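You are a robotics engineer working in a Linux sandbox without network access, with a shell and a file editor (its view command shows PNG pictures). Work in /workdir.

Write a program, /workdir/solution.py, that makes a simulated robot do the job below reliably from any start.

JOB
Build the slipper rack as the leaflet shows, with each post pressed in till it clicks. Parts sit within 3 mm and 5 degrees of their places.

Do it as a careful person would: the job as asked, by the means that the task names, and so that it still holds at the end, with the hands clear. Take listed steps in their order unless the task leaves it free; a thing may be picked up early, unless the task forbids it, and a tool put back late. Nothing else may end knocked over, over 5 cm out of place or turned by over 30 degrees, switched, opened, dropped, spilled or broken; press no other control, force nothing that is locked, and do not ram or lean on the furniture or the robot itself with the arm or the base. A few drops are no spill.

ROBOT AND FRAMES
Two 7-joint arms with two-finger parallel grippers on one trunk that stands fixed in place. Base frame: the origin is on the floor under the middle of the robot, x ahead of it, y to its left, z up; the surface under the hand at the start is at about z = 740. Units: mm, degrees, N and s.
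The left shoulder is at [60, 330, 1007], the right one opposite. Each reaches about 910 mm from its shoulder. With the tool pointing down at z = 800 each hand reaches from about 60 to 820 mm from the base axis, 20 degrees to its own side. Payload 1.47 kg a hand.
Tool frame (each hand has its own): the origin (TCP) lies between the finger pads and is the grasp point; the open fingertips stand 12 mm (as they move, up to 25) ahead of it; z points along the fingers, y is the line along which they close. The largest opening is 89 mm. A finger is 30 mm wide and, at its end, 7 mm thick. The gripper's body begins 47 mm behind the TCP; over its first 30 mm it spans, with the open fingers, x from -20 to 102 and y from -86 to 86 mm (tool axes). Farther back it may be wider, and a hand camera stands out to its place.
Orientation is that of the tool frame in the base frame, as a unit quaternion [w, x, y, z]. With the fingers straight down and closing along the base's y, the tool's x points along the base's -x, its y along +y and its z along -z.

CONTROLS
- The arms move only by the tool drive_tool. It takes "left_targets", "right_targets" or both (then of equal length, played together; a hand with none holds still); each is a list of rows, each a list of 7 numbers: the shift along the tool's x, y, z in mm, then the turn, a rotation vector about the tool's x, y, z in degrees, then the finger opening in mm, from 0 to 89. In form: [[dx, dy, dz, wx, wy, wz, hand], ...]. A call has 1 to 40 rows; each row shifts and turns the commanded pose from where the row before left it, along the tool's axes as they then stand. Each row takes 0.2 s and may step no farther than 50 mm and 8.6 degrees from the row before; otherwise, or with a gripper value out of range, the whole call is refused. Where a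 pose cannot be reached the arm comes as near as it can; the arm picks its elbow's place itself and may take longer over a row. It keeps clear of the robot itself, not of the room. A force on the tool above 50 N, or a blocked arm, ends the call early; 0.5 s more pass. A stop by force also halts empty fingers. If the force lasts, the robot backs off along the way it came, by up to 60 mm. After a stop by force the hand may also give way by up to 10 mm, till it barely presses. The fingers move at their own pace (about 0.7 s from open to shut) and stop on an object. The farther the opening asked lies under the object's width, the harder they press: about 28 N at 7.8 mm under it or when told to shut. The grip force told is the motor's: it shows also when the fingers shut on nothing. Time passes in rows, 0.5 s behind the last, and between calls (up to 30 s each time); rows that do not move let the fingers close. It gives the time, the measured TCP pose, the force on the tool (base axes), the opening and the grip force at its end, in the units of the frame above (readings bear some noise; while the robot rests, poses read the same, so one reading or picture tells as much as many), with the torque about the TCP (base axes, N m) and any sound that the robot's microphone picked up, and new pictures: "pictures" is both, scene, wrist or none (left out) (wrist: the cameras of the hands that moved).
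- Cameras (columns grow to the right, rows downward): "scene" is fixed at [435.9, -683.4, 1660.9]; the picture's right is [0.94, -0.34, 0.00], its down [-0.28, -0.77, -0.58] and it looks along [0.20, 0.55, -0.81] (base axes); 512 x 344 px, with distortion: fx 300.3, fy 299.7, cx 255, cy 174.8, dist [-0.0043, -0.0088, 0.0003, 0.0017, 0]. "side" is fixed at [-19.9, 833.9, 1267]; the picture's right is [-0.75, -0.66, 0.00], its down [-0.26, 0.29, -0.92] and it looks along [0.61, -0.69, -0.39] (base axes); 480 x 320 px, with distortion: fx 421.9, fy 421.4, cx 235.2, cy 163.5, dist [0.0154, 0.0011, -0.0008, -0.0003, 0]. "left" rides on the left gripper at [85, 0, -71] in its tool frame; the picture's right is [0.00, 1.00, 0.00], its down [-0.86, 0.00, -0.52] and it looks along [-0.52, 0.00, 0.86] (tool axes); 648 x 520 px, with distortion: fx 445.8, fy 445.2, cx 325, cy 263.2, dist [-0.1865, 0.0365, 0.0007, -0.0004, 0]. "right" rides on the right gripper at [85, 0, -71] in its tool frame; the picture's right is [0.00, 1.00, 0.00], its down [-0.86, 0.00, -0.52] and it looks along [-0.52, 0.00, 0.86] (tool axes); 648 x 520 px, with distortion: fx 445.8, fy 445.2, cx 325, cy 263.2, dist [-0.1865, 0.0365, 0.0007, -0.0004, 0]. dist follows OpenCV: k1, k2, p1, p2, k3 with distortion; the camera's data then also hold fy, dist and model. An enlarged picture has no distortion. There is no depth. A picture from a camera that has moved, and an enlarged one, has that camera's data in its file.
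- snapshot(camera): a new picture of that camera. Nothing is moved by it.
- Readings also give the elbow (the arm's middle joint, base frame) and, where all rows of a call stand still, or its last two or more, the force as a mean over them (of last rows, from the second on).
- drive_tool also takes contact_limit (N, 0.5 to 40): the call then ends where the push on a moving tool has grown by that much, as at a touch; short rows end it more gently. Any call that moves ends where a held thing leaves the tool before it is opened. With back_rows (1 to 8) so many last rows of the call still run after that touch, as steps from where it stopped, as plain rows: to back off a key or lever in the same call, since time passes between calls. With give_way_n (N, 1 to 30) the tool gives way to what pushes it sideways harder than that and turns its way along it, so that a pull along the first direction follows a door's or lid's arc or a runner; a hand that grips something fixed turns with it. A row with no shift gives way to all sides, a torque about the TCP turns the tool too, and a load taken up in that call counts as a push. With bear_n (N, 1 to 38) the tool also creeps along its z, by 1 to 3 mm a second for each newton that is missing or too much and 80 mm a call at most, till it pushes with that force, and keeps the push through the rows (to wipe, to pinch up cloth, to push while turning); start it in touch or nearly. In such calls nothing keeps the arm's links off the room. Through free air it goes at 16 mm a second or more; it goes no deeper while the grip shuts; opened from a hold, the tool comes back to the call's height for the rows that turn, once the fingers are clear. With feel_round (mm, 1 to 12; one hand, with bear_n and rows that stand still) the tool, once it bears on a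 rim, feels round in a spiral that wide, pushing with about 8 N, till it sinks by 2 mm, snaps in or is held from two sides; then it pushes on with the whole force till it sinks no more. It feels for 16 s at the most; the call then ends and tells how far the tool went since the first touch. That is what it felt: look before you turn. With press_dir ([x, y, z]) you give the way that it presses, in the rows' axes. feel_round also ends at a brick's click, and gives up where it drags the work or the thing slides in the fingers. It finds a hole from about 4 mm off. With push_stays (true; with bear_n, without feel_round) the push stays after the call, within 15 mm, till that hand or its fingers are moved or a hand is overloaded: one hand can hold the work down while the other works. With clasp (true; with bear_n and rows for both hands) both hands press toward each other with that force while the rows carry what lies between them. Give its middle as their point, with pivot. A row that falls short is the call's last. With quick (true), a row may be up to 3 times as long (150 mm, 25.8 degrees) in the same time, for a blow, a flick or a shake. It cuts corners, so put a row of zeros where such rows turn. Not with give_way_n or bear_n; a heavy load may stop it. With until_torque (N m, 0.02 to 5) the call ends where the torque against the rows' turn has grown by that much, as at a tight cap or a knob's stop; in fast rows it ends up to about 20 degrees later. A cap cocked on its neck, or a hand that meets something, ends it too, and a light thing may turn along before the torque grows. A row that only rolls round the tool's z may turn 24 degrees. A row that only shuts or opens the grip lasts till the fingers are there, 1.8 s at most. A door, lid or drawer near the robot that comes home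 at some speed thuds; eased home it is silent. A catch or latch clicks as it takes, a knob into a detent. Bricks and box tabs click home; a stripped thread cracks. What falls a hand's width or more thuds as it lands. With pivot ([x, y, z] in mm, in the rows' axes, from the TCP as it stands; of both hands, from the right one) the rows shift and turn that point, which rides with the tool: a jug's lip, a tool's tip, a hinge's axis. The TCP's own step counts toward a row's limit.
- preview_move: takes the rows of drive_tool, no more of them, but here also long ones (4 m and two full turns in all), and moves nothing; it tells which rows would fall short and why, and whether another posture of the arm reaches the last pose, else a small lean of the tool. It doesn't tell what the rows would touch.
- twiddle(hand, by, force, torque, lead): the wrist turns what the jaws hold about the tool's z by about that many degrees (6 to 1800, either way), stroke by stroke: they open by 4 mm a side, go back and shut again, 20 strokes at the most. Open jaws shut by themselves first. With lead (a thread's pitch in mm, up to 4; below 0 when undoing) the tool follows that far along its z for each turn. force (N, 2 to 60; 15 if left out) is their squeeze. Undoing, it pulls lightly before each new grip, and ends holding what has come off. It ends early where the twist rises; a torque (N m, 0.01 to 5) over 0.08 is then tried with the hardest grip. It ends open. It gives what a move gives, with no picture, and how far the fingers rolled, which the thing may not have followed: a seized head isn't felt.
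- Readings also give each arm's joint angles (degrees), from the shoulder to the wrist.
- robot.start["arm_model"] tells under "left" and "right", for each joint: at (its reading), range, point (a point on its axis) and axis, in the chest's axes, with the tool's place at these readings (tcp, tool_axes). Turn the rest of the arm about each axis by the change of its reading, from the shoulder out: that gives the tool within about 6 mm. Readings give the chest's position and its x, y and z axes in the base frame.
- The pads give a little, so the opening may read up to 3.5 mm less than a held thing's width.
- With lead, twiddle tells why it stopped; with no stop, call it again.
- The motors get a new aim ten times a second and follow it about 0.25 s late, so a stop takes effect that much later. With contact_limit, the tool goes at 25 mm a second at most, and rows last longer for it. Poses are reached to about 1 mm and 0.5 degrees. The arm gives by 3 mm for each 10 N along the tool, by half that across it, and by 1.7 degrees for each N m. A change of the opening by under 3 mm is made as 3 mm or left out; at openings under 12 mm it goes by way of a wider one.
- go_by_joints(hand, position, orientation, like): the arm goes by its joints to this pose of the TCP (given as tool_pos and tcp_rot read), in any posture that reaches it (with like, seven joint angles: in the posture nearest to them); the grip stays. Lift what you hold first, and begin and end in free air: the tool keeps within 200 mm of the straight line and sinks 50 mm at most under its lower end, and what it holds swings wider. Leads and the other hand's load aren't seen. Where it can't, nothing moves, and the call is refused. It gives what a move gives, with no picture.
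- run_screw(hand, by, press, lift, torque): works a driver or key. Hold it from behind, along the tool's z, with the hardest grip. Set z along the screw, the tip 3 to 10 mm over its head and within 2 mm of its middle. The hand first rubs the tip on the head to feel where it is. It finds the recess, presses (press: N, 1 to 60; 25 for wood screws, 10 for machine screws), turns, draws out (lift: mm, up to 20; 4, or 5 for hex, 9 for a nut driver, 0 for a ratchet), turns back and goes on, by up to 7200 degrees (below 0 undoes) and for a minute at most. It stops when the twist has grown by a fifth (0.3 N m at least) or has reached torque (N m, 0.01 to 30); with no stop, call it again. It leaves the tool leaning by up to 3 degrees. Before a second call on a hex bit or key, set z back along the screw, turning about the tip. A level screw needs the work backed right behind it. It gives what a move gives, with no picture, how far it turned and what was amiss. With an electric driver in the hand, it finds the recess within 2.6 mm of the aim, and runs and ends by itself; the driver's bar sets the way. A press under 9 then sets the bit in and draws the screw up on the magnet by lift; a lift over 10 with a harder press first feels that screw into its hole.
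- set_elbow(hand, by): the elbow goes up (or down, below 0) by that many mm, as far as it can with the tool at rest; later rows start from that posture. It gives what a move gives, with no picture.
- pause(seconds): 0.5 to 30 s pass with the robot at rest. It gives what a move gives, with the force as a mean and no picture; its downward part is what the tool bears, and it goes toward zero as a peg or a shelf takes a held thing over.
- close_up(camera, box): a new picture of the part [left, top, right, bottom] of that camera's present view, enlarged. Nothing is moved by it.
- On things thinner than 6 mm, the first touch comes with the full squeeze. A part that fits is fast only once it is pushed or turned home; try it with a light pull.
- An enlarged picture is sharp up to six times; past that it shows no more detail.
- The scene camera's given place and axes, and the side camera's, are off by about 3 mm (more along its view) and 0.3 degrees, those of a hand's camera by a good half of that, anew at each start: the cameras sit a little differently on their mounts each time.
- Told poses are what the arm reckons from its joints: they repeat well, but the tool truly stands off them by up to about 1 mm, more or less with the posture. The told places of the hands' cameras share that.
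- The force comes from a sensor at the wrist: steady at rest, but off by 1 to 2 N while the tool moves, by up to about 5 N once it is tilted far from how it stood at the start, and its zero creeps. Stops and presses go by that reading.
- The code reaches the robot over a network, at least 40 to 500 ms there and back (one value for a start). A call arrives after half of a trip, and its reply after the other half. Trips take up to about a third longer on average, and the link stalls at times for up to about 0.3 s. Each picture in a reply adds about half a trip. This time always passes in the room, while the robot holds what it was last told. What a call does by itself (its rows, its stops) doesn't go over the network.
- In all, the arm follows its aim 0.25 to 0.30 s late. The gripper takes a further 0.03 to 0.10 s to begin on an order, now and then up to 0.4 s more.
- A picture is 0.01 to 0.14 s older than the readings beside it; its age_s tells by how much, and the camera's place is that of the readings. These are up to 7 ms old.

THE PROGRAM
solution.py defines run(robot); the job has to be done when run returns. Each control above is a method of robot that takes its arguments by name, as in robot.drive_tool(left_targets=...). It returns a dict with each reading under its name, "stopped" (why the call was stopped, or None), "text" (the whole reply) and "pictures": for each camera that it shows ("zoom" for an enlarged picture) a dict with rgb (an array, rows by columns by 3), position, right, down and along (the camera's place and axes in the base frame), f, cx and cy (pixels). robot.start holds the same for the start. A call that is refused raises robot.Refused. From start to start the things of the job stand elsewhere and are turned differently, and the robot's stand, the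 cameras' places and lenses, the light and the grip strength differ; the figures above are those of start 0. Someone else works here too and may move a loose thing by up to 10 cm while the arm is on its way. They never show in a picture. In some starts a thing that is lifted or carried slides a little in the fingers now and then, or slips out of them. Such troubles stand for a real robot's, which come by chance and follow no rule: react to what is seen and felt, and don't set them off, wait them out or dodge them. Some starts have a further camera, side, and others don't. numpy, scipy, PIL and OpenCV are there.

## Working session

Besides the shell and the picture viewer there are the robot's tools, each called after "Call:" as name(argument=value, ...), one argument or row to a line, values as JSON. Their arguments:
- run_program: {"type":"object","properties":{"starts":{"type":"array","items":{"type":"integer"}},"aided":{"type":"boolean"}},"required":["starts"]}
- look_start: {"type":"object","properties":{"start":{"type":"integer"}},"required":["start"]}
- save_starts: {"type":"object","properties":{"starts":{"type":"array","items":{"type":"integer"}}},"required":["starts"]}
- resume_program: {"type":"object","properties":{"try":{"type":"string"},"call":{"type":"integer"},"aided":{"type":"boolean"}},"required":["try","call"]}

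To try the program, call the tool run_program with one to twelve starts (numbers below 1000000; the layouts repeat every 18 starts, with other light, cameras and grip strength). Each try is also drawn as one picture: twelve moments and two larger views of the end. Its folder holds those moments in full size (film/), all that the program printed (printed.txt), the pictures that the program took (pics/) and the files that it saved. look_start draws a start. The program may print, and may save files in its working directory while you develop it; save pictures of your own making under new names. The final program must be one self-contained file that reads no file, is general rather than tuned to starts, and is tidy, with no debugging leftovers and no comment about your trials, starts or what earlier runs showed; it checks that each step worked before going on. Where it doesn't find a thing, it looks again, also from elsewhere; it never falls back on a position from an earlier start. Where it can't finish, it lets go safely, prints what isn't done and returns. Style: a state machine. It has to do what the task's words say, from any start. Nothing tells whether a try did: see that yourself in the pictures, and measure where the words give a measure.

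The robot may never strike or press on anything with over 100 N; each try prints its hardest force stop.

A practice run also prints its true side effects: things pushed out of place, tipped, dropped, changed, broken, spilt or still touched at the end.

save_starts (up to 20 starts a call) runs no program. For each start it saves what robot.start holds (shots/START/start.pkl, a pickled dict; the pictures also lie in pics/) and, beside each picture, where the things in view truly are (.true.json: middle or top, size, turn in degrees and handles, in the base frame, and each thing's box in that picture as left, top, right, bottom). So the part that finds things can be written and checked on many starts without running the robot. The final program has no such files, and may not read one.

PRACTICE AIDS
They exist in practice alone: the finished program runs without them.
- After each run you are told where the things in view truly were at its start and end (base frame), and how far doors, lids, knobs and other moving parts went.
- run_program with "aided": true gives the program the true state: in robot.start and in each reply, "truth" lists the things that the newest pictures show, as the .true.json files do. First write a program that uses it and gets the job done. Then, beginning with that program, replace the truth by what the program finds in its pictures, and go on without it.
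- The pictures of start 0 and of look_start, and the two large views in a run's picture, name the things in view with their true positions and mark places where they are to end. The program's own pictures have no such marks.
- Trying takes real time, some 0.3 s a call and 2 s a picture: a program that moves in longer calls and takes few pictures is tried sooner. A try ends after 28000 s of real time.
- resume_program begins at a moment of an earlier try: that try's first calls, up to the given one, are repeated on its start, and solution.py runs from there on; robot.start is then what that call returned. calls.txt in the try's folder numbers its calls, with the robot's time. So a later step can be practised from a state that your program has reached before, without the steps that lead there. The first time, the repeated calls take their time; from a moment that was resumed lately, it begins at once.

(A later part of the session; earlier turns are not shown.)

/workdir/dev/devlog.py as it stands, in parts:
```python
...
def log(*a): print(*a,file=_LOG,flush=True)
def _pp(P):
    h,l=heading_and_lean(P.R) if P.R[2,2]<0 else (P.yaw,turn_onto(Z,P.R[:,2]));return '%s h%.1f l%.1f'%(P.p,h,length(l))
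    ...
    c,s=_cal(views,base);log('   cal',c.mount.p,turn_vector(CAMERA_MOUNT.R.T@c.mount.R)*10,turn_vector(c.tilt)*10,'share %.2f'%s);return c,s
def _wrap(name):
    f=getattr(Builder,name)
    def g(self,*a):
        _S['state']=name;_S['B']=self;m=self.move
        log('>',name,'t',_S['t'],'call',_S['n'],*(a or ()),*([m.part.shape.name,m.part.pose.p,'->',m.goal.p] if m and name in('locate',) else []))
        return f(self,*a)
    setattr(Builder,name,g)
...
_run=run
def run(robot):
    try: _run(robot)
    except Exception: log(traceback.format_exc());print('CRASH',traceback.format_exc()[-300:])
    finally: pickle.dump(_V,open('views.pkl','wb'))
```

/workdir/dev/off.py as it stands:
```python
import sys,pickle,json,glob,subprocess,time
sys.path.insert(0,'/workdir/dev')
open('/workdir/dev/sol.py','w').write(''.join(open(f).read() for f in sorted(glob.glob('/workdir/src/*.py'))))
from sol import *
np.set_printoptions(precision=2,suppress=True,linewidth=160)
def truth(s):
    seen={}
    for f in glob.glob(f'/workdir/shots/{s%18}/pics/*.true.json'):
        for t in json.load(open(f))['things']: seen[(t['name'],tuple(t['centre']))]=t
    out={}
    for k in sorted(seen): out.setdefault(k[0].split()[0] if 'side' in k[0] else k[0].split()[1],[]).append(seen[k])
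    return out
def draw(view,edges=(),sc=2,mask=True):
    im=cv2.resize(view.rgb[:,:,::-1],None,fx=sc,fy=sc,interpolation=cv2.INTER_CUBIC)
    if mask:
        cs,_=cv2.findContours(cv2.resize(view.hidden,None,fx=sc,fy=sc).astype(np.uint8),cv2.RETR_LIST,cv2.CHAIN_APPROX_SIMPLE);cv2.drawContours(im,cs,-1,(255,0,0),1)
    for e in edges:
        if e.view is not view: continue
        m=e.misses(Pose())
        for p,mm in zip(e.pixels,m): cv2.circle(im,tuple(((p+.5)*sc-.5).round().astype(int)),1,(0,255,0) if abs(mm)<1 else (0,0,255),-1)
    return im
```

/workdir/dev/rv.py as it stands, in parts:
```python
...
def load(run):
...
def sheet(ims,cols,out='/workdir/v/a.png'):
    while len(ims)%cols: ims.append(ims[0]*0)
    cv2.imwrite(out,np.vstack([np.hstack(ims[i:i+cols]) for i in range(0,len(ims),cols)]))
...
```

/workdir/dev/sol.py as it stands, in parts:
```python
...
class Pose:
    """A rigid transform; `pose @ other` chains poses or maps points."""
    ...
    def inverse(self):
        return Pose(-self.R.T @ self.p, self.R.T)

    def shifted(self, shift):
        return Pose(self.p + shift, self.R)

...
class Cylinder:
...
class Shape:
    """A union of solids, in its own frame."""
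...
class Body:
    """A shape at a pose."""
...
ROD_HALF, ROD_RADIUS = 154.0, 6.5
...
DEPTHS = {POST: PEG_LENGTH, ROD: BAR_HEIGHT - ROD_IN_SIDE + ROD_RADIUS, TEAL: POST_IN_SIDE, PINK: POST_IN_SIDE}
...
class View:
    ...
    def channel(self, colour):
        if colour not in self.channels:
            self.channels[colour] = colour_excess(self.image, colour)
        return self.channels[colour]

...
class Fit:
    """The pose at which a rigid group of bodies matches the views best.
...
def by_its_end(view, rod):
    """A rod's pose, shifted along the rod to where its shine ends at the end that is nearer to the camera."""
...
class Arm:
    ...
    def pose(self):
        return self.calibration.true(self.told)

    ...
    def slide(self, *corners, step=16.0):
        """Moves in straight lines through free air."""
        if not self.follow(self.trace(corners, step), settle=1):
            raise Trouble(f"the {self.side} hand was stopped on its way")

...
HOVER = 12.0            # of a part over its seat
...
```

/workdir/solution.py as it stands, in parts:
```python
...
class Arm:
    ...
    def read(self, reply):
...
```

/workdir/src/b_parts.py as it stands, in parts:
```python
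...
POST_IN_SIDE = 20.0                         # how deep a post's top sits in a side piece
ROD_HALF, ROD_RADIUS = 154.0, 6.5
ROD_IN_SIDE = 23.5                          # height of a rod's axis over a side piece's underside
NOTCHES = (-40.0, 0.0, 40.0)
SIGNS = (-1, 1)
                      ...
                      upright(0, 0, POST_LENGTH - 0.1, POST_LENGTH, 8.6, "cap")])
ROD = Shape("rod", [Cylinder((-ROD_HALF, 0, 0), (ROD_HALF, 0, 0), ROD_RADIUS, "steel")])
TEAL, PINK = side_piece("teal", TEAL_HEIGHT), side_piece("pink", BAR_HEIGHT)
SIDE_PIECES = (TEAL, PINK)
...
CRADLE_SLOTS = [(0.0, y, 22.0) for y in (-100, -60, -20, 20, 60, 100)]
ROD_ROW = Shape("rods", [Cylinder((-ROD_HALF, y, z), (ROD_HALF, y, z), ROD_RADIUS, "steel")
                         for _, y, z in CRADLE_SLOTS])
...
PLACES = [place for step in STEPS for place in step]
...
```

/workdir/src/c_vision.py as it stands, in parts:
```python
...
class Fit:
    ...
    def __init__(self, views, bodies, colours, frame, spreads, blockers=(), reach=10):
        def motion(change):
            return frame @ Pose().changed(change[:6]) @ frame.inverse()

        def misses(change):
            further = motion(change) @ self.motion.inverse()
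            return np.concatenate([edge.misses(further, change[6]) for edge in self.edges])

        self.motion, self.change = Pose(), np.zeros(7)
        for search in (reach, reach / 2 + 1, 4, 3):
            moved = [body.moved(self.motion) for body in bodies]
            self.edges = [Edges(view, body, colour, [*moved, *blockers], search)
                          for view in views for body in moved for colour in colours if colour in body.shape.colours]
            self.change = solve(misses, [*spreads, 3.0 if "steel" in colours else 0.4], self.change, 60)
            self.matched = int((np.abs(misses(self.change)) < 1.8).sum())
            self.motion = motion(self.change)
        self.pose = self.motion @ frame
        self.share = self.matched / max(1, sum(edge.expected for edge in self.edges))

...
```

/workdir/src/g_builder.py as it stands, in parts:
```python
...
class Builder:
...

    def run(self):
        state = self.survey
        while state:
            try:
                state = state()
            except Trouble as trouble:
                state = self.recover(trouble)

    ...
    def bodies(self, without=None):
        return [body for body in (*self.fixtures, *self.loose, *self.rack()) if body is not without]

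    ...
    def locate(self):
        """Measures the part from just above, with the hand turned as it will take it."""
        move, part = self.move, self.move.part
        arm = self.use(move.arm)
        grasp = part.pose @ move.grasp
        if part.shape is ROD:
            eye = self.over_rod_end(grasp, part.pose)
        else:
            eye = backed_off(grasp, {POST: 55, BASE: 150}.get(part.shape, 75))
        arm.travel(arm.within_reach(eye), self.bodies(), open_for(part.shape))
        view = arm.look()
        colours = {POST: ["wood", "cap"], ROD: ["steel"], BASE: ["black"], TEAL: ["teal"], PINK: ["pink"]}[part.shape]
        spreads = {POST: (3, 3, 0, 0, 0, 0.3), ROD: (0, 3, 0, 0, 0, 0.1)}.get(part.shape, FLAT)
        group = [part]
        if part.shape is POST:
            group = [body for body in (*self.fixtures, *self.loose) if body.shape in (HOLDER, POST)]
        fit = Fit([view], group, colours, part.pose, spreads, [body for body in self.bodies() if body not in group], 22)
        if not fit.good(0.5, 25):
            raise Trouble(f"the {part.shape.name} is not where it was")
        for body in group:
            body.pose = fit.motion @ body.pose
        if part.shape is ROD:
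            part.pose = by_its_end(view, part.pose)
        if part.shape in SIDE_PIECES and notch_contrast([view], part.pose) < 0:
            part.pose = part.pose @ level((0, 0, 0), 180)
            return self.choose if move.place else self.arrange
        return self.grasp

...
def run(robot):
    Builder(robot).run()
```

Call:
run_program(
  starts=[17,7],
)

```text
start 17: the program ran to its end; ended at 441 s after 214 calls; force stops 0; side effects: slipper middle side is still touched; picture: runs/012_start17/film.png
truly, at the start (base frame, mm): rack base middle [573.0, 39.0, 753.0], turned 25.0 degrees; teal side piece middle [405.0, 302.0, 761.0], turned 12.0 degrees; teal side piece middle [482.0, 383.0, 761.0], turned 5.0 degrees; shelf rod middle [575.0, -196.0, 762.0], turned 90.0 degrees; shelf rod middle [575.0, -234.0, 762.0], turned 90.0 degrees; shelf rod middle [575.0, -276.0, 762.0], turned 90.0 degrees; pink side piece middle [543.0, 356.0, 754.0], turned 5.0 degrees; pink side piece middle [615.0, 301.0, 754.0], turned -3.0 degrees; shelf rod middle [575.0, -316.0, 762.0], turned 90.0 degrees; shelf rod middle [575.0, -354.0, 762.0], turned 90.0 degrees; shelf rod middle [575.0, -394.0, 762.0], turned 90.0 degrees; rack post middle [670.0, 420.0, 799.0], turned -90.0 degrees; rack post middle [670.0, 370.0, 799.0], turned -90.0 degrees; rack post middle [670.0, 320.0, 799.0], turned -90.0 degrees; rack post middle [670.0, 270.0, 799.0], turned -90.0 degrees; rack post middle [720.0, 420.0, 799.0], turned -90.0 degrees
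truly, at the end (base frame, mm): rack base middle [524.0, 45.0, 753.0], turned -108.0 degrees; teal side piece middle [479.0, -98.0, 862.0], turned 72.0 degrees; teal side piece middle [568.0, 186.0, 895.0], turned -107.0 degrees; shelf rod middle [575.0, -196.0, 762.0], turned 90.0 degrees; shelf rod middle [575.0, -234.0, 762.0], turned 90.0 degrees; shelf rod middle [575.0, -276.0, 762.0], turned 90.0 degrees; pink side piece middle [543.0, 356.0, 754.0], turned 5.0 degrees; pink side piece middle [615.0, 301.0, 754.0], turned -3.0 degrees; shelf rod middle [575.0, -316.0, 762.0], turned 90.0 degrees; shelf rod middle [575.0, -354.0, 762.0], turned 90.0 degrees; shelf rod middle [575.0, -394.0, 762.0], turned 90.0 degrees; rack post middle [641.0, 165.0, 805.0], turned -107.0 degrees; rack post middle [407.0, -75.0, 805.0], turned 173.0 degrees; rack post middle [670.0, 320.0, 799.0], turned -90.0 degrees; rack post middle [550.0, -120.0, 805.0], turned -87.0 degrees; rack post middle [720.0, 420.0, 799.0], turned -90.0 degrees
Trouble: the teal does not go in

start 7: the program ran to its end; ended at 479 s after 222 calls; force stops 0; side effects: none; picture: runs/012_start7/film.png
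truly, at the start (base frame, mm): rack base middle [581.0, 98.0, 753.0], turned -109.0 degrees; teal side piece middle [478.0, 446.0, 761.0], turned 7.0 degrees; teal side piece middle [663.0, 474.0, 761.0], turned -175.0 degrees; shelf rod middle [625.0, -146.0, 762.0], turned 90.0 degrees; shelf rod middle [625.0, -184.0, 762.0], turned 90.0 degrees; shelf rod middle [625.0, -226.0, 762.0], turned 90.0 degrees; pink side piece middle [569.0, 397.0, 754.0], turned -2.0 degrees; pink side piece middle [866.0, 420.0, 754.0], turned 0.0 degrees; shelf rod middle [625.0, -266.0, 762.0], turned 90.0 degrees; shelf rod middle [625.0, -304.0, 762.0], turned 90.0 degrees; shelf rod middle [625.0, -344.0, 762.0], turned 90.0 degrees; rack post middle [720.0, 470.0, 799.0], turned -90.0 degrees; rack post middle [720.0, 420.0, 799.0], turned -90.0 degrees; rack post middle [720.0, 370.0, 799.0], turned -90.0 degrees; rack post middle [720.0, 320.0, 799.0], turned -90.0 degrees; rack post middle [770.0, 470.0, 799.0], turned -90.0 degrees
truly, at the end (base frame, mm): rack base middle [523.0, 88.0, 753.0], turned -90.0 degrees; teal side piece middle [524.0, -62.0, 862.0], turned 90.0 degrees; teal side piece middle [521.0, 239.0, 862.0], turned -89.0 degrees; shelf rod middle [564.0, 87.0, 865.0], turned -180.0 degrees; shelf rod middle [625.0, -184.0, 762.0], turned 90.0 degrees; shelf rod middle [625.0, -226.0, 762.0], turned 90.0 degrees; pink side piece middle [569.0, 397.0, 754.0], turned -2.0 degrees; pink side piece middle [866.0, 420.0, 754.0], turned 0.0 degrees; shelf rod middle [625.0, -266.0, 762.0], turned 90.0 degrees; shelf rod middle [625.0, -304.0, 762.0], turned 90.0 degrees; shelf rod middle [625.0, -344.0, 762.0], turned 90.0 degrees; rack post middle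 [599.0, -61.0, 805.0], turned -176.0 degrees; rack post middle [449.0, -62.0, 805.0], turned 158.0 degrees; rack post middle [447.0, 238.0, 805.0], turned -150.0 degrees; rack post middle [720.0, 320.0, 799.0], turned -90.0 degrees; rack post middle [597.0, 239.0, 805.0], turned -149.0 degrees
Trouble: the rod is not where it was
```

```bash
cd /workdir && sed -n '/> locate t [0-9.]* call [0-9]* teal/,$p' runs/012_start17/log.txt | cut -c1-170 | grep -v 'n[1-5] .*F \[ *-\?0\.[0-9]* *-\?0\.[0-9]* *-\?0\.[0-9]* *\] w [0-9.]* j7 -\?[0-9]* el [0-9]* $'; echo;  sed -n '/> locate t [0-9.]* call [0-9]* rod/,$p' runs/012_start7/log.txt | cut -c1-170
```

```text
> locate t 347.1 call 165 teal [403.6 300.  740. ] -> [-150.    0.  101.]
    #166 l n14 [403.3 299.6 843.7] h-77.9 l0.3 F [0.1 0.3 0. ] w 32.1 j7 -65 el 1303 
   fit v[29] teal teal [-0.8  0.6  0.   0.   0.  -0.   0.1] share 0.91 n 362 [404.1 300.9 740. ] h-78.0 l0.0
> grasp t 352.0 call 167
    #170 l n13 [404.  301.6 768. ] h-77.9 l0.1 F [0.  0.3 0.3] w 32.1 j7 -74 el 1298 
    #171 l n1 [403.9 301.6 768.1] h-77.9 l0.1 F [-0.9  0.1  3.1] w 17.2 j7 -74 el 1298 
    #172 l n6 [404.3 301.9 808.6] h-77.9 l0.1 F [ 0.1  0.4 -0.9] w 16.8 j7 -68 el 1303 
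> align t 360.9 call 172
    #173 l n18 [494.8 -55.2 905.5] h-17.9 l0.4 F [-0.1  0.7 -0.3] w 16.8 j7 20 el 1252 
   fit v[30] teal teal [ 0.1 -0.4 -0.6 -0.3 -0.  -0.3  0.5] share 0.95 n 126 [494.6 -55.1 905.3] h-17.6 l0.6
   fit v[30] base black+teal+pink+cap [-0.4  2.4  0.   0.   0.  -0.2 -0.5] share 0.87 n 184 [478.7 -97.7 841. ] h72.0 l0.0
> insert t 366.2 call 174
    #177 l n15 [478.6 -98.1 869.2] h-18.4 l0.2 F [-0.3  1.5  4.2] w 16.8 j7 24 el 1233 
> press t 376.3 call 179
    #182 l n12 [478.8 -98.3 893.4] h-18.4 l0.0 F [0.1 0.4 0.1] w 0.0 j7 24 el 1238 ['stopped in row 12 (left hand): the force on the tool changed by as muc']
> choose t 384.2 call 184
> locate t 384.2 call 184 teal [480.6 381.4 740. ] -> [150.  -0. 101.]
    #185 l n22 [479.9 382.1 843.4] h94.9 l0.2 F [-0.2  0.5  0.1] w 32.1 j7 86 el 1297 
   fit v[31] teal teal [-1.6  0.2  0.   0.   0.   0.3  0.1] share 0.89 n 323 [480.7 382.9 740. ] h-84.8 l0.0
> grasp t 390.7 call 186
    #188 l n13 [481.  382.3 767.9] h95.5 l0.2 F [0.  0.2 0. ] w 32.1 j7 76 el 1277 
    #190 l n6 [480.7 381.9 807.7] h95.5 l0.2 F [ 0.2  0.  -0.4] w 16.8 j7 82 el 1289 
> align t 398.6 call 190
    #191 l n23 [556.9 144.7 905.2] h-17.9 l0.0 F [ 0.1  0.3 -0.2] w 16.8 j7 -2 el 1275 
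   fit v[32] teal teal [ 1.  -0.5  0.2  0.2 -0.   0.2  0.5] share 0.96 n 129 [557.7 144.1 904.2] h-17.9 l0.3
   fit v[32] base black+teal+pink+cap [-0.4 -1.   0.   0.   0.   0.2 -0.5] share 0.89 n 191 [572.3 186.9 841. ] h72.1 l0.0
> insert t 404.9 call 192
    #195 l n15 [571.7 188.  885.1] h-17.7 l0.2 F [ 0.7  2.5 -0.9] w 16.8 j7 -8 el 1271 ['stopped in row 9 (left hand): the force on the tool changed by as much']
> align t 412.2 call 196
   fit v[33] teal teal [ 0.1 -0.1  0.5  0.2  0.3  0.1  0.6] share 0.97 n 130 [557.6 143.4 904.5] h-17.7 l0.3
   fit v[33] base black+teal+pink+cap [ 0.2  1.1  0.   0.   0.   0.2 -0.4] share 0.87 n 187 [571.4 187.4 841. ] h72.3 l0.0
> insert t 415.0 call 198
    #201 l n14 [570.2 187.6 886.2] h-17.7 l0.3 F [1. 2. 0.] w 16.8 j7 -7 el 1271 ['stopped in row 8 (left hand): the force on the tool changed by as much']
> align t 421.8 call 202
   fit v[34] teal teal [ 0.  -0.1  0.1  0.1  0.   0.   0.6] share 0.97 n 130 [556.8 144.2 903.8] h-17.3 l0.4
   fit v[34] base black+teal+pink+cap [-0.1  0.8  0.   0.   0.   0.1 -0.4] share 0.88 n 189 [570.5 187.6 841. ] h72.5 l0.0
> insert t 424.4 call 204
    #207 l n15 [570.3 187.7 885.5] h-17.7 l0.8 F [0.6 1.6 0.9] w 16.8 j7 -7 el 1271 ['stopped in row 10 (left hand): the force on the tool changed by as muc']
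    #208 l n3 [568.2 186.5 901. ] h-16.7 l0.5 F [-0.2  0.7 -1. ] w 16.8 j7 -6 el 1276 
> align t 431.7 call 208
   fit v[35] teal teal [ 0.1 -0.   0.2  0.   0.1  0.   0.6] share 0.97 n 130 [555.9 143.6 905.5] h-17.1 l0.4
   fit v[35] base black+teal+pink+cap [-0.1  0.5  0.   0.   0.   0.1 -0.4] share 0.87 n 189 [570.1 187.6 841. ] h72.6 l0.0
> insert t 434.4 call 210
    #213 l n14 [569.7 188.  886.2] h-17.2 l0.7 F [ 1.1  1.4 -0.3] w 16.8 j7 -7 el 1271 ['stopped in row 9 (left hand): the force on the tool changed by as much']
> recover t 441.3 call 214 the teal does not go in

> locate t 425.1 call 200 rod [ 625.1 -144.6  762. ] -> [  0.  -40.  124.5]
    #201 l n21 [ 329.4  540.3 1119.7] h30.1 l0.0 F [0.2 0.3 0.5] w 0.0 j7 5 el 1285 
    #202 r n24 [ 445.1 -143.8  847.6] h-0.2 l0.2 F [-0.3  0.4  0.2] w 28.8 j7 -29 el 1297 
    #203 r n2 [ 445.2 -144.   847.8] h-0.2 l0.1 F [-0.2  0.5  0.3] w 28.8 j7 -29 el 1297 
   fit v[33] rod steel [ 0.  -0.5  0.   0.   0.   0.  -2.6] share 0.54 n 36 [ 625.1 -145.1  762. ] h-0.0 l0.0
> grasp t 437.1 call 203
    #204 r n10 [ 625.3 -144.3  818.4] h0.2 l0.3 F [-0.2  0.3  0.4] w 28.8 j7 -34 el 1204 
    #205 r n2 [ 626.2 -145.7  821. ] h0.2 l0.5 F [-0.2  0.3  0. ] w 28.8 j7 -34 el 1207 
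    #206 r n13 [ 625.5 -144.9  770.2] h-0.3 l0.3 F [-0.3  0.4  0.2] w 28.8 j7 -37 el 1185 
    #207 r n1 [ 625.5 -145.1  770.2] h-0.3 l0.3 F [-0.2  0.3  0. ] w 12.4 j7 -37 el 1185 
    #208 r n6 [ 625.3 -145.   810.3] h-0.3 l0.3 F [-0.3  0.4 -0.2] w 12.4 j7 -35 el 1201 
> align t 447.3 call 208
    #209 r n26 [562.9 -90.6 948.5] h90.2 l0.1 F [-0.3  0.5 -0.1] w 12.4 j7 46 el 1246 
    #210 r n2 [563.  -90.6 949. ] h90.2 l0.1 F [-0.3  0.6 -0.2] w 12.4 j7 46 el 1247 
   fit v[34] base black+teal+pink+cap [-0.6 -0.8  0.   0.   0.   0.4 -0.1] share 0.93 n 501 [562.9  88.7 864.5] h90.6 l0.0
> insert t 454.4 call 210
    #211 r n17 [562.3  89.2 894.5] h90.5 l0.2 F [-0.2  0.7 -0.1] w 12.4 j7 32 el 1164 
    #212 r n3 [562.3  89.7 889.7] h90.5 l0.2 F [-0.3  0.5 -0.2] w 12.4 j7 32 el 1163 
    #213 r n11 [563.4  89.  871.7] h90.6 l0.5 F [0.  1.3 2. ] w 12.4 j7 32 el 1156 
    #214 r n1 [563.2  88.8 870.7] h90.5 l0.3 F [-0.3  0.7  0.2] w 29.2 j7 32 el 1156 
    #215 r n4 [562.9  88.8 915.5] h90.6 l0.3 F [-0.1  0.5  0.1] w 29.2 j7 33 el 1168 
> press t 465.4 call 215
    #216 r n4 [563.   88.7 917.8] h90.6 l0.3 F [-0.3  0.5  0.2] w 0.0 j7 33 el 1168 
    #217 r n2 [562.5  88.3 907.5] h90.6 l0.4 F [-0.3  0.6  0.1] w 0.0 j7 33 el 1168 
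    #218 r n12 [563.5  88.8 893.1] h90.5 l0.5 F [0.6 0.3 4.3] w 0.0 j7 32 el 1166 
    #219 r n3 [563.5  88.8 893.1] h90.5 l0.4 F [0.6 0.4 4.2] w 0.0 j7 32 el 1166 
    #220 r n3 [563.1  88.8 914.8] h90.6 l0.2 F [-0.5  0.7 -0.1] w 0.0 j7 33 el 1170 
> choose t 473.4 call 220
> locate t 473.4 call 220 rod [ 625.1 -184.6  762. ] -> [  0.    0.  124.5]
    #221 r n18 [ 445.7 -184.6  846.7] h0.1 l0.2 F [-0.5  0.7  0.2] w 28.8 j7 -20 el 1299 
    #222 r n2 [ 446.  -184.5  846.8] h0.1 l0.2 F [-0.2  0.6  0.1] w 28.8 j7 -20 el 1299 
   fit v[35] rod steel [ 0.   1.9  0.   0.   0.  -0.  -2.9] share 0.36 n 25 [ 625.1 -182.7  762. ] h-0.0 l0.0
> recover t 478.8 call 222 the rod is not where it was
```

```bash
cd /workdir && cat > dev/t12.py <<'E'
from rv import *
ims=[]
for r,i in (('011_start7',37),('012_start7',33),('012_start7',35)):
    v=load(r)[i]
    for rad in (6.5,5,4.5,4,3.5,3):
        sh=Shape('rod',[Cylinder((-ROD_HALF,0,0),(ROD_HALF,0,0),rad,'steel')])
        b=Body(sh,v.part.pose)
        f=Fit([v],[b],['steel'],v.part.pose,(0,3,0,0,0,.1),[b for b in v.bodies if b is not v.part],22);print(rad,f.change,round(f.share,2),f.matched,f.pose.p,by_its_end(v,f.pose).p)
        if rad==4: ims.append(draw(v,f.edges,2,False)[:500,400:900])
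ims.append(cv2.resize(cv2.cvtColor(np.clip(v.channel('steel')*400+100,0,255).astype(np.uint8),cv2.COLOR_GRAY2BGR),None,fx=2,fy=2)[:500,400:900])
sheet(ims,4)
E
python dev/t12.py
```

```text
6.5 [ 0.   -1.61  0.    0.    0.    0.02 -2.3 ] 0.51 35 [ 625.08 -145.49  762.  ] [ 625.33 -145.49  762.  ]
5 [ 0.   -0.44  0.    0.    0.    0.1  -2.79] 0.82 54 [ 625.08 -144.32  762.  ] [ 625.08 -144.32  762.  ]
4.5 [ 0.   -0.38  0.    0.    0.    0.13 -1.85] 0.85 55 [ 625.09 -144.26  762.  ] [ 625.09 -144.26  762.  ]
4 [ 0.   -0.44  0.    0.    0.    0.12 -0.48] 0.92 59 [ 625.08 -144.32  762.  ] [ 625.08 -144.32  762.  ]
3.5 [ 0.   -0.47  0.    0.    0.    0.12  0.92] 0.97 60 [ 625.08 -144.35  762.  ] [ 625.08 -144.35  762.  ]
3 [ 0.   -0.62  0.    0.    0.    0.06  2.15] 1.0 61 [ 625.08 -144.5   762.  ] [ 625.08 -144.5   762.  ]
6.5 [ 0.   -0.52  0.    0.    0.    0.01 -2.57] 0.54 36 [ 625.08 -145.1   762.  ] [ 625.58 -145.1   762.  ]
5 [ 0.    0.77  0.    0.    0.    0.12 -2.8 ] 0.89 56 [ 625.08 -143.8   762.  ] [ 625.58 -143.8   762.  ]
4.5 [ 0.    0.8   0.    0.    0.    0.13 -1.83] 0.94 59 [ 625.08 -143.78  762.  ] [ 625.58 -143.78  762.  ]
4 [ 0.    0.69  0.    0.    0.    0.09 -0.57] 0.94 58 [ 625.08 -143.88  762.  ] [ 625.58 -143.88  762.  ]
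3.5 [0.   0.65 0.   0.   0.   0.08 0.77] 0.98 59 [ 625.08 -143.93  762.  ] [ 625.58 -143.93  762.  ]
3 [0.   0.55 0.   0.   0.   0.04 2.09] 0.97 57 [ 625.08 -144.02  762.  ] [ 625.58 -144.02  762.  ]
6.5 [ 0.    1.86  0.    0.    0.   -0.01 -2.88] 0.36 25 [ 625.07 -182.71  762.  ] [ 625.82 -182.72  762.  ]
5 [ 0.    2.91  0.    0.    0.    0.09 -2.84] 0.85 56 [ 625.07 -181.66  762.  ] [ 625.57 -181.66  762.  ]
4.5 [ 0.    3.    0.    0.    0.    0.12 -1.89] 0.94 61 [ 625.07 -181.58  762.  ] [ 625.57 -181.58  762.  ]
4 [ 0.    2.89  0.    0.    0.    0.09 -0.62] 0.95 61 [ 625.07 -181.69  762.  ] [ 625.57 -181.69  762.  ]
3.5 [0.   2.83 0.   0.   0.   0.07 0.73] 1.0 62 [ 625.07 -181.74  762.  ] [ 625.57 -181.74  762.  ]
3 [ 0.    2.63  0.    0.    0.   -0.02  1.99] 0.93 57 [ 625.07 -181.95  762.  ] [ 625.57 -181.95  762.  ]
```

View /workdir/v/a.png

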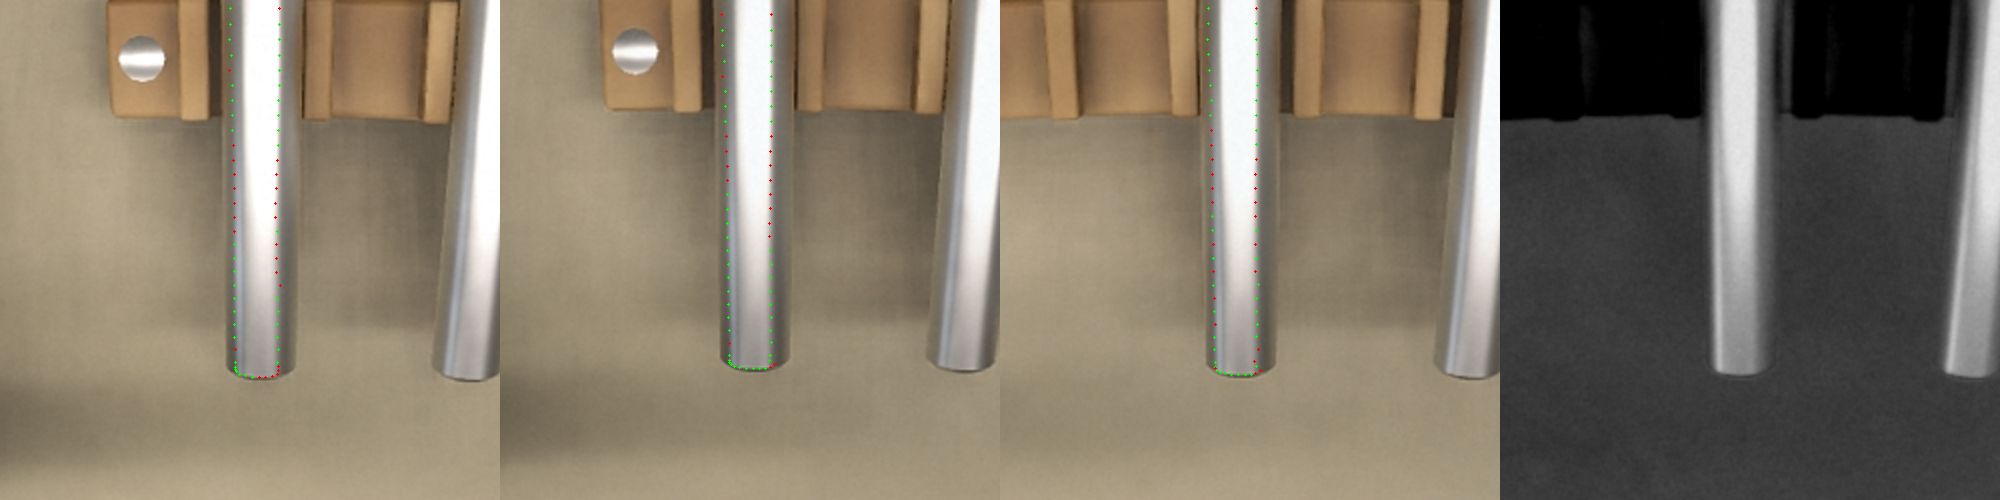

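```bash
cd /workdir && python - <<'E'
p='src/b_parts.py';s=open(p).read()
s=s.replace('''ROD = Shape("rod", [Cylinder((-ROD_HALF, 0, 0), (ROD_HALF, 0, 0), ROD_RADIUS, "steel")])
''','''ROD = Shape("rod", [Cylinder((-ROD_HALF, 0, 0), (ROD_HALF, 0, 0), ROD_RADIUS)])
ROD_SHINE = Shape("rod", [Cylinder((-ROD_HALF, 0, 0), (ROD_HALF, 0, 0), SHINE_RADIUS, "steel")])
''')
s=s.replace('''ROD_HALF, ROD_RADIUS = 154.0, 6.5
''','''ROD_HALF, ROD_RADIUS = 154.0, 6.5
SHINE_RADIUS = 3.8                          # a rod's flanks mirror the table, so only this much of it stands out
''')
s=s.replace('(ROD_HALF, y, z), ROD_RADIUS, "steel")','(ROD_HALF, y, z), SHINE_RADIUS, "steel")')
open(p,'w').write(s)
p='src/c_vision.py';s=open(p).read()
s=s.replace('3.0 if "steel" in colours else 0.4]','0.4]')
open(p,'w').write(s)
p='src/g_builder.py';s=open(p).read()
s=s.replace('''        fit = Fit([view], group, colours, part.pose, spreads, [body for body in self.bodies() if body not in group], 22)
''','''        looks = [Body(ROD_SHINE, part.pose)] if part.shape is ROD else group
        fit = Fit([view], looks, colours, part.pose, spreads, [body for body in self.bodies() if body not in group], 22)
''')
open(p,'w').write(s)
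p='dev/devlog.py';s=open(p).read()
s=s.replace('''        _S['state']=name;_S['B']=self;m=self.move
''','''        _S['state']=name;_S['B']=self;m=self.move
        if name!='recover': _ST.append((_S['n'],name,_dump(self)))
''')
s=s.replace('''def _wrap(name):''','''import io,base64,zlib
_ST=[]
def _names():
    d={k:v for k,v in globals().items() if isinstance(v,Shape)}
    d.update({'P%d'%i:p for i,p in enumerate(PLACES)});return d
def _dump(b):
    ids={id(v):k for k,v in _names().items()};ids[id(b.left.robot)]='robot'
    ids.update({id(v):'C'+k for k,v in globals().items() if isinstance(v,type) and v.__module__==__name__})
    class P(pickle.Pickler):
        def persistent_id(_,o): return ids.get(id(o))
    f=io.BytesIO();P(f,2).dump(b);return zlib.compress(f.getvalue())
def _load(data,robot):
    d=_names();d['robot']=robot
    class U(pickle.Unpickler):
        def persistent_load(_,k): return d[k] if k in d else globals()[k[1:]]
    return U(io.BytesIO(zlib.decompress(data))).load()
def _count(name):
    pass
def _wrap(name):''')
s=s.replace('''    try: _run(robot)
''','''    try:
        if '_RESUME' in globals():
            _S['n'],name,data=_RESUME;b=_load(data,robot);_S['B']=b
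            if 'experiment' in globals(): experiment(b)
            else: b.run(getattr(b,name))
        else: _run(robot)
''')
s=s.replace("pickle.dump(_V,open('views.pkl','wb'))","pickle.dump(_V,open('views.pkl','wb'));pickle.dump(_ST,open('states.pkl','wb'))")
s=s.replace("def _count(name):\n    pass\n","")
open(p,'w').write(s)
p='src/g_builder.py';s=open(p).read()
s=s.replace('''    def run(self):
        state = self.survey
        while''','''    def run(self, state):
        while''')
s=s.replace('''    Builder(robot).run()''','''    builder = Builder(robot)
    builder.run(builder.survey)''')
open(p,'w').write(s)
E
cat build.py; cat > resume.py <<'E'
# resume.py run call [state] [extra files]: build solution.py that resumes from the saved state
import sys,pickle,subprocess
run,call=sys.argv[1],int(sys.argv[2]);extra=[a for a in sys.argv[3:] if a.endswith('.py')];name=[a for a in sys.argv[3:] if not a.endswith('.py')]
st=[s for s in pickle.load(open(f'runs/{run}/states.pkl','rb')) if s[0]==call and (not name or s[1]==name[0])]
print([s[:2] for s in st])
open('dev/_resume.py','w').write('_RESUME=%r\n'%(st[0],))
subprocess.run(['python','build.py','dev/devlog.py','dev/_resume.py',*extra])
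E
python build.py dev/devlog.py
```

```text
import glob,sys
src=''.join(open(f).read() for f in sorted(glob.glob('/workdir/src/*.py')))
open('/workdir/dev/sol.py','w').write(src)
extra=''.join('\n\n'+open(f).read() for f in sys.argv[1:])
open('/workdir/solution.py','w').write(src.rstrip()+'\n'+extra)
```

Call:
run_program(
  starts=[17,7],
)

```text
start 17: the program ran to its end; ended at 439 s after 217 calls; force stops 0; side effects: slipper middle side is still touched; picture: runs/013_start17/film.png
truly, at the start (base frame, mm): rack base middle [573.0, 39.0, 753.0], turned 25.0 degrees; teal side piece middle [405.0, 302.0, 761.0], turned 12.0 degrees; teal side piece middle [482.0, 383.0, 761.0], turned 5.0 degrees; shelf rod middle [575.0, -196.0, 762.0], turned 90.0 degrees; shelf rod middle [575.0, -234.0, 762.0], turned 90.0 degrees; shelf rod middle [575.0, -276.0, 762.0], turned 90.0 degrees; pink side piece middle [543.0, 356.0, 754.0], turned 5.0 degrees; pink side piece middle [615.0, 301.0, 754.0], turned -3.0 degrees; shelf rod middle [575.0, -316.0, 762.0], turned 90.0 degrees; shelf rod middle [575.0, -354.0, 762.0], turned 90.0 degrees; shelf rod middle [575.0, -394.0, 762.0], turned 90.0 degrees; rack post middle [670.0, 420.0, 799.0], turned -90.0 degrees; rack post middle [670.0, 370.0, 799.0], turned -90.0 degrees; rack post middle [670.0, 320.0, 799.0], turned -90.0 degrees; rack post middle [670.0, 270.0, 799.0], turned -90.0 degrees; rack post middle [720.0, 420.0, 799.0], turned -90.0 degrees
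truly, at the end (base frame, mm): rack base middle [524.0, 43.0, 753.0], turned -108.0 degrees; teal side piece middle [478.0, -100.0, 862.0], turned 72.0 degrees; teal side piece middle [568.0, 184.0, 894.0], turned -107.0 degrees; shelf rod middle [575.0, -196.0, 762.0], turned 90.0 degrees; shelf rod middle [575.0, -234.0, 762.0], turned 90.0 degrees; shelf rod middle [575.0, -276.0, 762.0], turned 90.0 degrees; pink side piece middle [543.0, 356.0, 754.0], turned 5.0 degrees; pink side piece middle [615.0, 301.0, 754.0], turned -3.0 degrees; shelf rod middle [575.0, -316.0, 762.0], turned 90.0 degrees; shelf rod middle [575.0, -354.0, 762.0], turned 90.0 degrees; shelf rod middle [575.0, -394.0, 762.0], turned 90.0 degrees; rack post middle [641.0, 163.0, 805.0], turned -108.0 degrees; rack post middle [406.0, -76.0, 805.0], turned 172.0 degrees; rack post middle [499.0, 209.0, 805.0], turned -108.0 degrees; rack post middle [549.0, -122.0, 805.0], turned -87.0 degrees; rack post middle [720.0, 420.0, 799.0], turned -90.0 degrees
Trouble: the teal does not go in

start 7: the program ran to its end; ended at 977 s after 473 calls; force stops 0; side effects: none; picture: runs/013_start7/film.png
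truly, at the start (base frame, mm): rack base middle [581.0, 98.0, 753.0], turned -109.0 degrees; teal side piece middle [478.0, 446.0, 761.0], turned 7.0 degrees; teal side piece middle [663.0, 474.0, 761.0], turned -175.0 degrees; shelf rod middle [625.0, -146.0, 762.0], turned 90.0 degrees; shelf rod middle [625.0, -184.0, 762.0], turned 90.0 degrees; shelf rod middle [625.0, -226.0, 762.0], turned 90.0 degrees; pink side piece middle [569.0, 397.0, 754.0], turned -2.0 degrees; pink side piece middle [866.0, 420.0, 754.0], turned 0.0 degrees; shelf rod middle [625.0, -266.0, 762.0], turned 90.0 degrees; shelf rod middle [625.0, -304.0, 762.0], turned 90.0 degrees; shelf rod middle [625.0, -344.0, 762.0], turned 90.0 degrees; rack post middle [720.0, 470.0, 799.0], turned -90.0 degrees; rack post middle [720.0, 420.0, 799.0], turned -90.0 degrees; rack post middle [720.0, 370.0, 799.0], turned -90.0 degrees; rack post middle [720.0, 320.0, 799.0], turned -90.0 degrees; rack post middle [770.0, 470.0, 799.0], turned -90.0 degrees
truly, at the end (base frame, mm): rack base middle [523.0, 90.0, 753.0], turned -90.0 degrees; teal side piece middle [524.0, -60.0, 862.0], turned 90.0 degrees; teal side piece middle [523.0, 240.0, 862.0], turned -90.0 degrees; shelf rod middle [565.0, 89.0, 865.0], turned -180.0 degrees; shelf rod middle [523.0, 89.0, 865.0], turned -180.0 degrees; shelf rod middle [482.0, 89.0, 865.0], turned -180.0 degrees; pink side piece middle [524.0, -61.0, 972.0], turned 90.0 degrees; pink side piece middle [523.0, 240.0, 972.0], turned -90.0 degrees; shelf rod middle [566.0, 89.0, 982.0], turned -180.0 degrees; shelf rod middle [524.0, 89.0, 982.0], turned -180.0 degrees; shelf rod middle [482.0, 89.0, 982.0], turned -180.0 degrees; rack post middle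 [599.0, -60.0, 805.0], turned -170.0 degrees; rack post middle [449.0, -61.0, 805.0], turned 165.0 degrees; rack post middle [447.0, 239.0, 805.0], turned -150.0 degrees; rack post middle [599.0, -60.0, 922.0], turned -130.0 degrees; rack post middle [597.0, 240.0, 805.0], turned -150.0 degrees
The rack is built.
```

View /workdir/runs/013_start7/film.png

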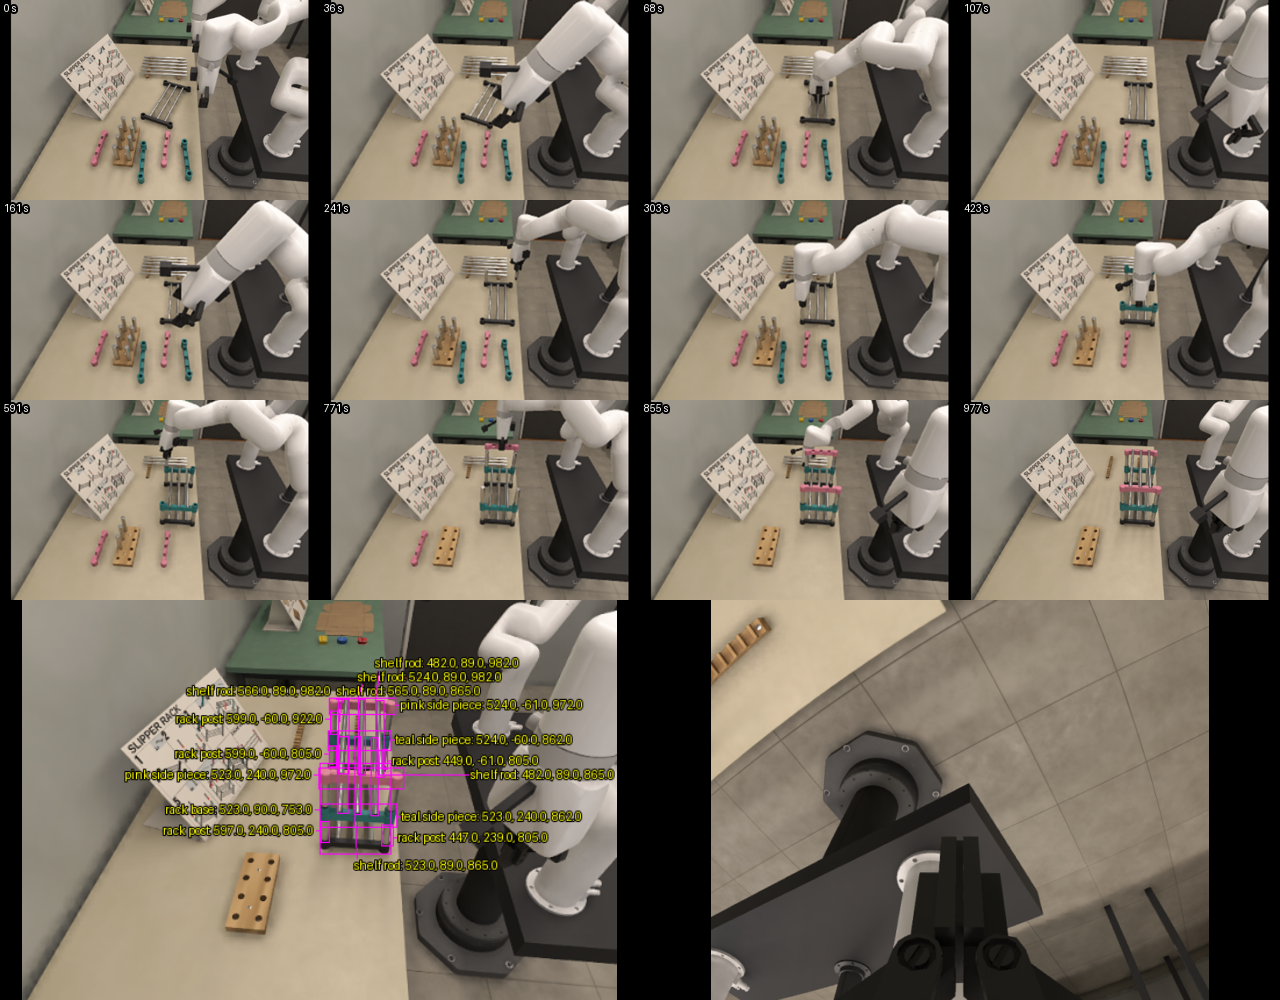

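```bash
cd /workdir
grep -v '#' runs/013_start7/log.txt | sed -n '/pink \[/,$p' | grep -v '> \(choose\|grasp\|press\)' | tail -42 | cut -c1-150; grep -n '^> insert' runs/013_start17/log.txt
```

```text
> align t 677.3 call 326
   fit v[44] post cap+black [-0.5  0.3 -0.8 -0.1 -0.3 -0.  -0. ] share 0.62 n 31 [604.6 271.7 998.1] h-9.5 l9.5
   fit v[44] base black+teal+pink+cap [ 2.9  4.5  0.   0.   0.   0.  -0.2] share 0.80 n 104 [596.2 241.3 866. ] h89.8 l0.0
> insert t 681.4 call 328
> locate t 706.3 call 345 post [770.  421.1 743. ] -> [150.  75. 126.]
   fit v[45] holder wood+cap [ 0.2  0.7  0.   0.   0.  -0.  -0.5] share 0.80 n 292 [769.3 421.2 743. ] h89.5 l0.0
> align t 719.0 call 351
   fit v[46] post cap+black [ 0.   0.5 -1.2 -0.1 -0.  -0.  -0.1] share 0.59 n 30 [455.8 274.6 998.3] h-19.5 l10.3
   fit v[46] base black+teal+pink+cap [-1.  -0.   0.   0.   0.   0.1  0. ] share 0.78 n 434 [446.3 240.7 866. ] h90.0 l0.0
> insert t 725.2 call 354
> locate t 746.7 call 368 pink [564.9 398.6 740. ] -> [-150.    0.  218.]
   fit v[47] pink pink [ 1.7  3.   0.   0.   0.  -0.2 -0. ] share 0.82 n 299 [567.8 396.7 740. ] h-93.2 l0.0
> align t 761.0 call 374
   fit v[48] pink pink [ 0.9  0.6  0.2  0.1 -0.1  0.1  0.7] share 0.82 n 121 [ 521.7  -14.3 1020.8] h-0.1 l0.2
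   fit v[48] base black+teal+pink+cap [-1.1 -2.7  0.   0.   0.  -0.1 -0.1] share 0.71 n 258 [523.8 -60.4 958. ] h89.9 l0.0
> insert t 768.7 call 377
> locate t 787.5 call 387 pink [864.8 421.  740. ] -> [150.  -0. 218.]
   fit v[49] pink pink [-0.4  1.5  0.   0.   0.  -0.2  0.2] share 0.80 n 375 [866.4 421.4 740. ] h-91.2 l0.0
> align t 802.6 call 393
   fit v[50] pink pink [-0.4 -0.7 -1.7  0.  -0.1  0.   0.2] share 0.54 n 87 [ 523.8  196.4 1034.6] h-0.1 l0.1
   fit v[50] base black+teal+pink+cap [ 2.1  2.2  0.   0.   0.   0.  -0.2] share 0.66 n 271 [522.2 241.6 958. ] h89.9 l0.0
> insert t 809.2 call 395
> align t 815.8 call 399
   fit v[51] pink pink [-0.5  1.1  5.4 -0.  -1.6  0.1  0. ] share 0.83 n 143 [ 521.3  195.2 1025.6] h-0.1 l1.4
   fit v[51] base black+teal+pink+cap [-0.5 -0.   0.   0.   0.   0.  -0.1] share 0.70 n 300 [522.3 241.2 958. ] h89.9 l0.0
> insert t 818.5 call 401
> locate t 836.5 call 411 rod [ 625.6 -264.3  762. ] -> [  0.  -40.  241.5]
   fit v[52] rod steel [ 0.   0.3  0.   0.   0.   0.1 -0.3] share 0.96 n 54 [ 625.6 -263.9  762. ] h0.1 l0.0
> align t 856.9 call 419
   fit v[53] base black+teal+pink+cap [-1.7 -2.   0.   0.   0.   0.1  0.6] share 0.63 n 346 [564.1  89.4 981.5] h90.1 l0.0
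> insert t 863.4 call 421
> locate t 882.5 call 431 rod [ 625.7 -304.3  762. ] -> [  0.    0.  241.5]
   fit v[54] rod steel [ 0.   2.3  0.   0.   0.   0.  -0.1] share 0.97 n 61 [ 625.7 -302.   762. ] h0.1 l0.0
> align t 899.2 call 438
   fit v[55] base black+teal+pink+cap [-0.7  0.   0.   0.   0.  -0.2  0.6] share 0.56 n 328 [524.   88.6 981.5] h89.9 l0.0
> insert t 906.8 call 441
> locate t 926.6 call 451 rod [ 625.7 -344.3  762. ] -> [ -0.   40.  241.5]
   fit v[56] rod steel [ 0.   2.2  0.   0.   0.  -0.  -0.1] share 0.97 n 60 [ 625.7 -342.1  762. ] h0.0 l0.0
> align t 943.2 call 458
   fit v[57] base black+teal+pink+cap [0.  0.7 0.  0.  0.  0.2 0.6] share 0.53 n 282 [483.3  88.7 981.5] h90.0 l0.0
> insert t 950.8 call 461
> finish t 970.3 call 471
107:> insert t 190.0 call 73
143:> insert t 237.8 call 100
176:> insert t 280.5 call 124
211:> insert t 321.0 call 150
245:> insert t 363.1 call 175
274:> insert t 403.8 call 195
284:> insert t 413.3 call 201
294:> insert t 422.5 call 207
304:> insert t 432.1 call 213
```

```bash
cd /workdir && cat > dev/x1.py <<'E'
def experiment(b):
    move, arm, shape = b.move, b.move.arm, b.move.part.shape
    seat = b.base.pose @ move.goal
    hand, depth = seat @ arm.held.pose.inverse(), DEPTHS[shape]
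    log('goal',_pp(hand))
    over = hand.shifted((depth + HOVER) * Z)
    arm.slide(Pose(np.r_[over.p[:2], max(over.p[2], arm.pose.p[2])], over.R), over, step=16.0)
    arm.slide(hand.shifted((depth + 6) * Z), step=3.0)
    arm.slide(hand.shifted((depth + 1) * Z), step=2.0)
    for i in range(10):
        r=arm.call([np.r_[0,0,1,0,0,0],np.zeros(6)]);log(r['left_torque'])
        if arm.force[2]>12: break
    for i in range(3):
        r=arm.call(np.zeros((5,6)),bear_n=8,give_way_n=1.5);log(r['text'][-400:])
E
python resume.py 013_start17 195 insert dev/x1.py
```

```text
[(195, 'insert')]
```

Call:
resume_program(
  try="013_start17",
  call=195,
)

```text
start 17: the program ran to its end; ended at 424 s after 16 calls; force stops 0; side effects: slipper middle side is still touched; picture: runs/014_start17/film.png
truly, at the start (base frame, mm): rack base middle [573.0, 39.0, 753.0], turned 25.0 degrees; teal side piece middle [405.0, 302.0, 761.0], turned 12.0 degrees; teal side piece middle [482.0, 383.0, 761.0], turned 5.0 degrees; shelf rod middle [575.0, -196.0, 762.0], turned 90.0 degrees; shelf rod middle [575.0, -234.0, 762.0], turned 90.0 degrees; shelf rod middle [575.0, -276.0, 762.0], turned 90.0 degrees; pink side piece middle [543.0, 356.0, 754.0], turned 5.0 degrees; pink side piece middle [615.0, 301.0, 754.0], turned -3.0 degrees; shelf rod middle [575.0, -316.0, 762.0], turned 90.0 degrees; shelf rod middle [575.0, -354.0, 762.0], turned 90.0 degrees; shelf rod middle [575.0, -394.0, 762.0], turned 90.0 degrees; rack post middle [670.0, 420.0, 799.0], turned -90.0 degrees; rack post middle [670.0, 370.0, 799.0], turned -90.0 degrees; rack post middle [670.0, 320.0, 799.0], turned -90.0 degrees; rack post middle [670.0, 270.0, 799.0],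 turned -90.0 degrees; rack post middle [720.0, 420.0, 799.0], turned -90.0 degrees
truly, at the end (base frame, mm): rack base middle [524.0, 43.0, 753.0], turned -108.0 degrees; teal side piece middle [478.0, -100.0, 862.0], turned 72.0 degrees; teal side piece middle [571.0, 186.0, 862.0], turned -108.0 degrees; shelf rod middle [575.0, -196.0, 762.0], turned 90.0 degrees; shelf rod middle [575.0, -234.0, 762.0], turned 90.0 degrees; shelf rod middle [575.0, -276.0, 762.0], turned 90.0 degrees; pink side piece middle [543.0, 356.0, 754.0], turned 5.0 degrees; pink side piece middle [615.0, 301.0, 754.0], turned -3.0 degrees; shelf rod middle [575.0, -316.0, 762.0], turned 90.0 degrees; shelf rod middle [575.0, -354.0, 762.0], turned 90.0 degrees; shelf rod middle [575.0, -394.0, 762.0], turned 90.0 degrees; rack post middle [642.0, 162.0, 805.0], turned -108.0 degrees; rack post middle [407.0, -76.0, 805.0], turned 172.0 degrees; rack post middle [500.0, 209.0, 805.0], turned -109.0 degrees; rack post middle [549.0, -123.0, 805.0], turned -88.0 degrees; rack post middle [720.0, 420.0, 799.0], turned -90.0 degrees
```

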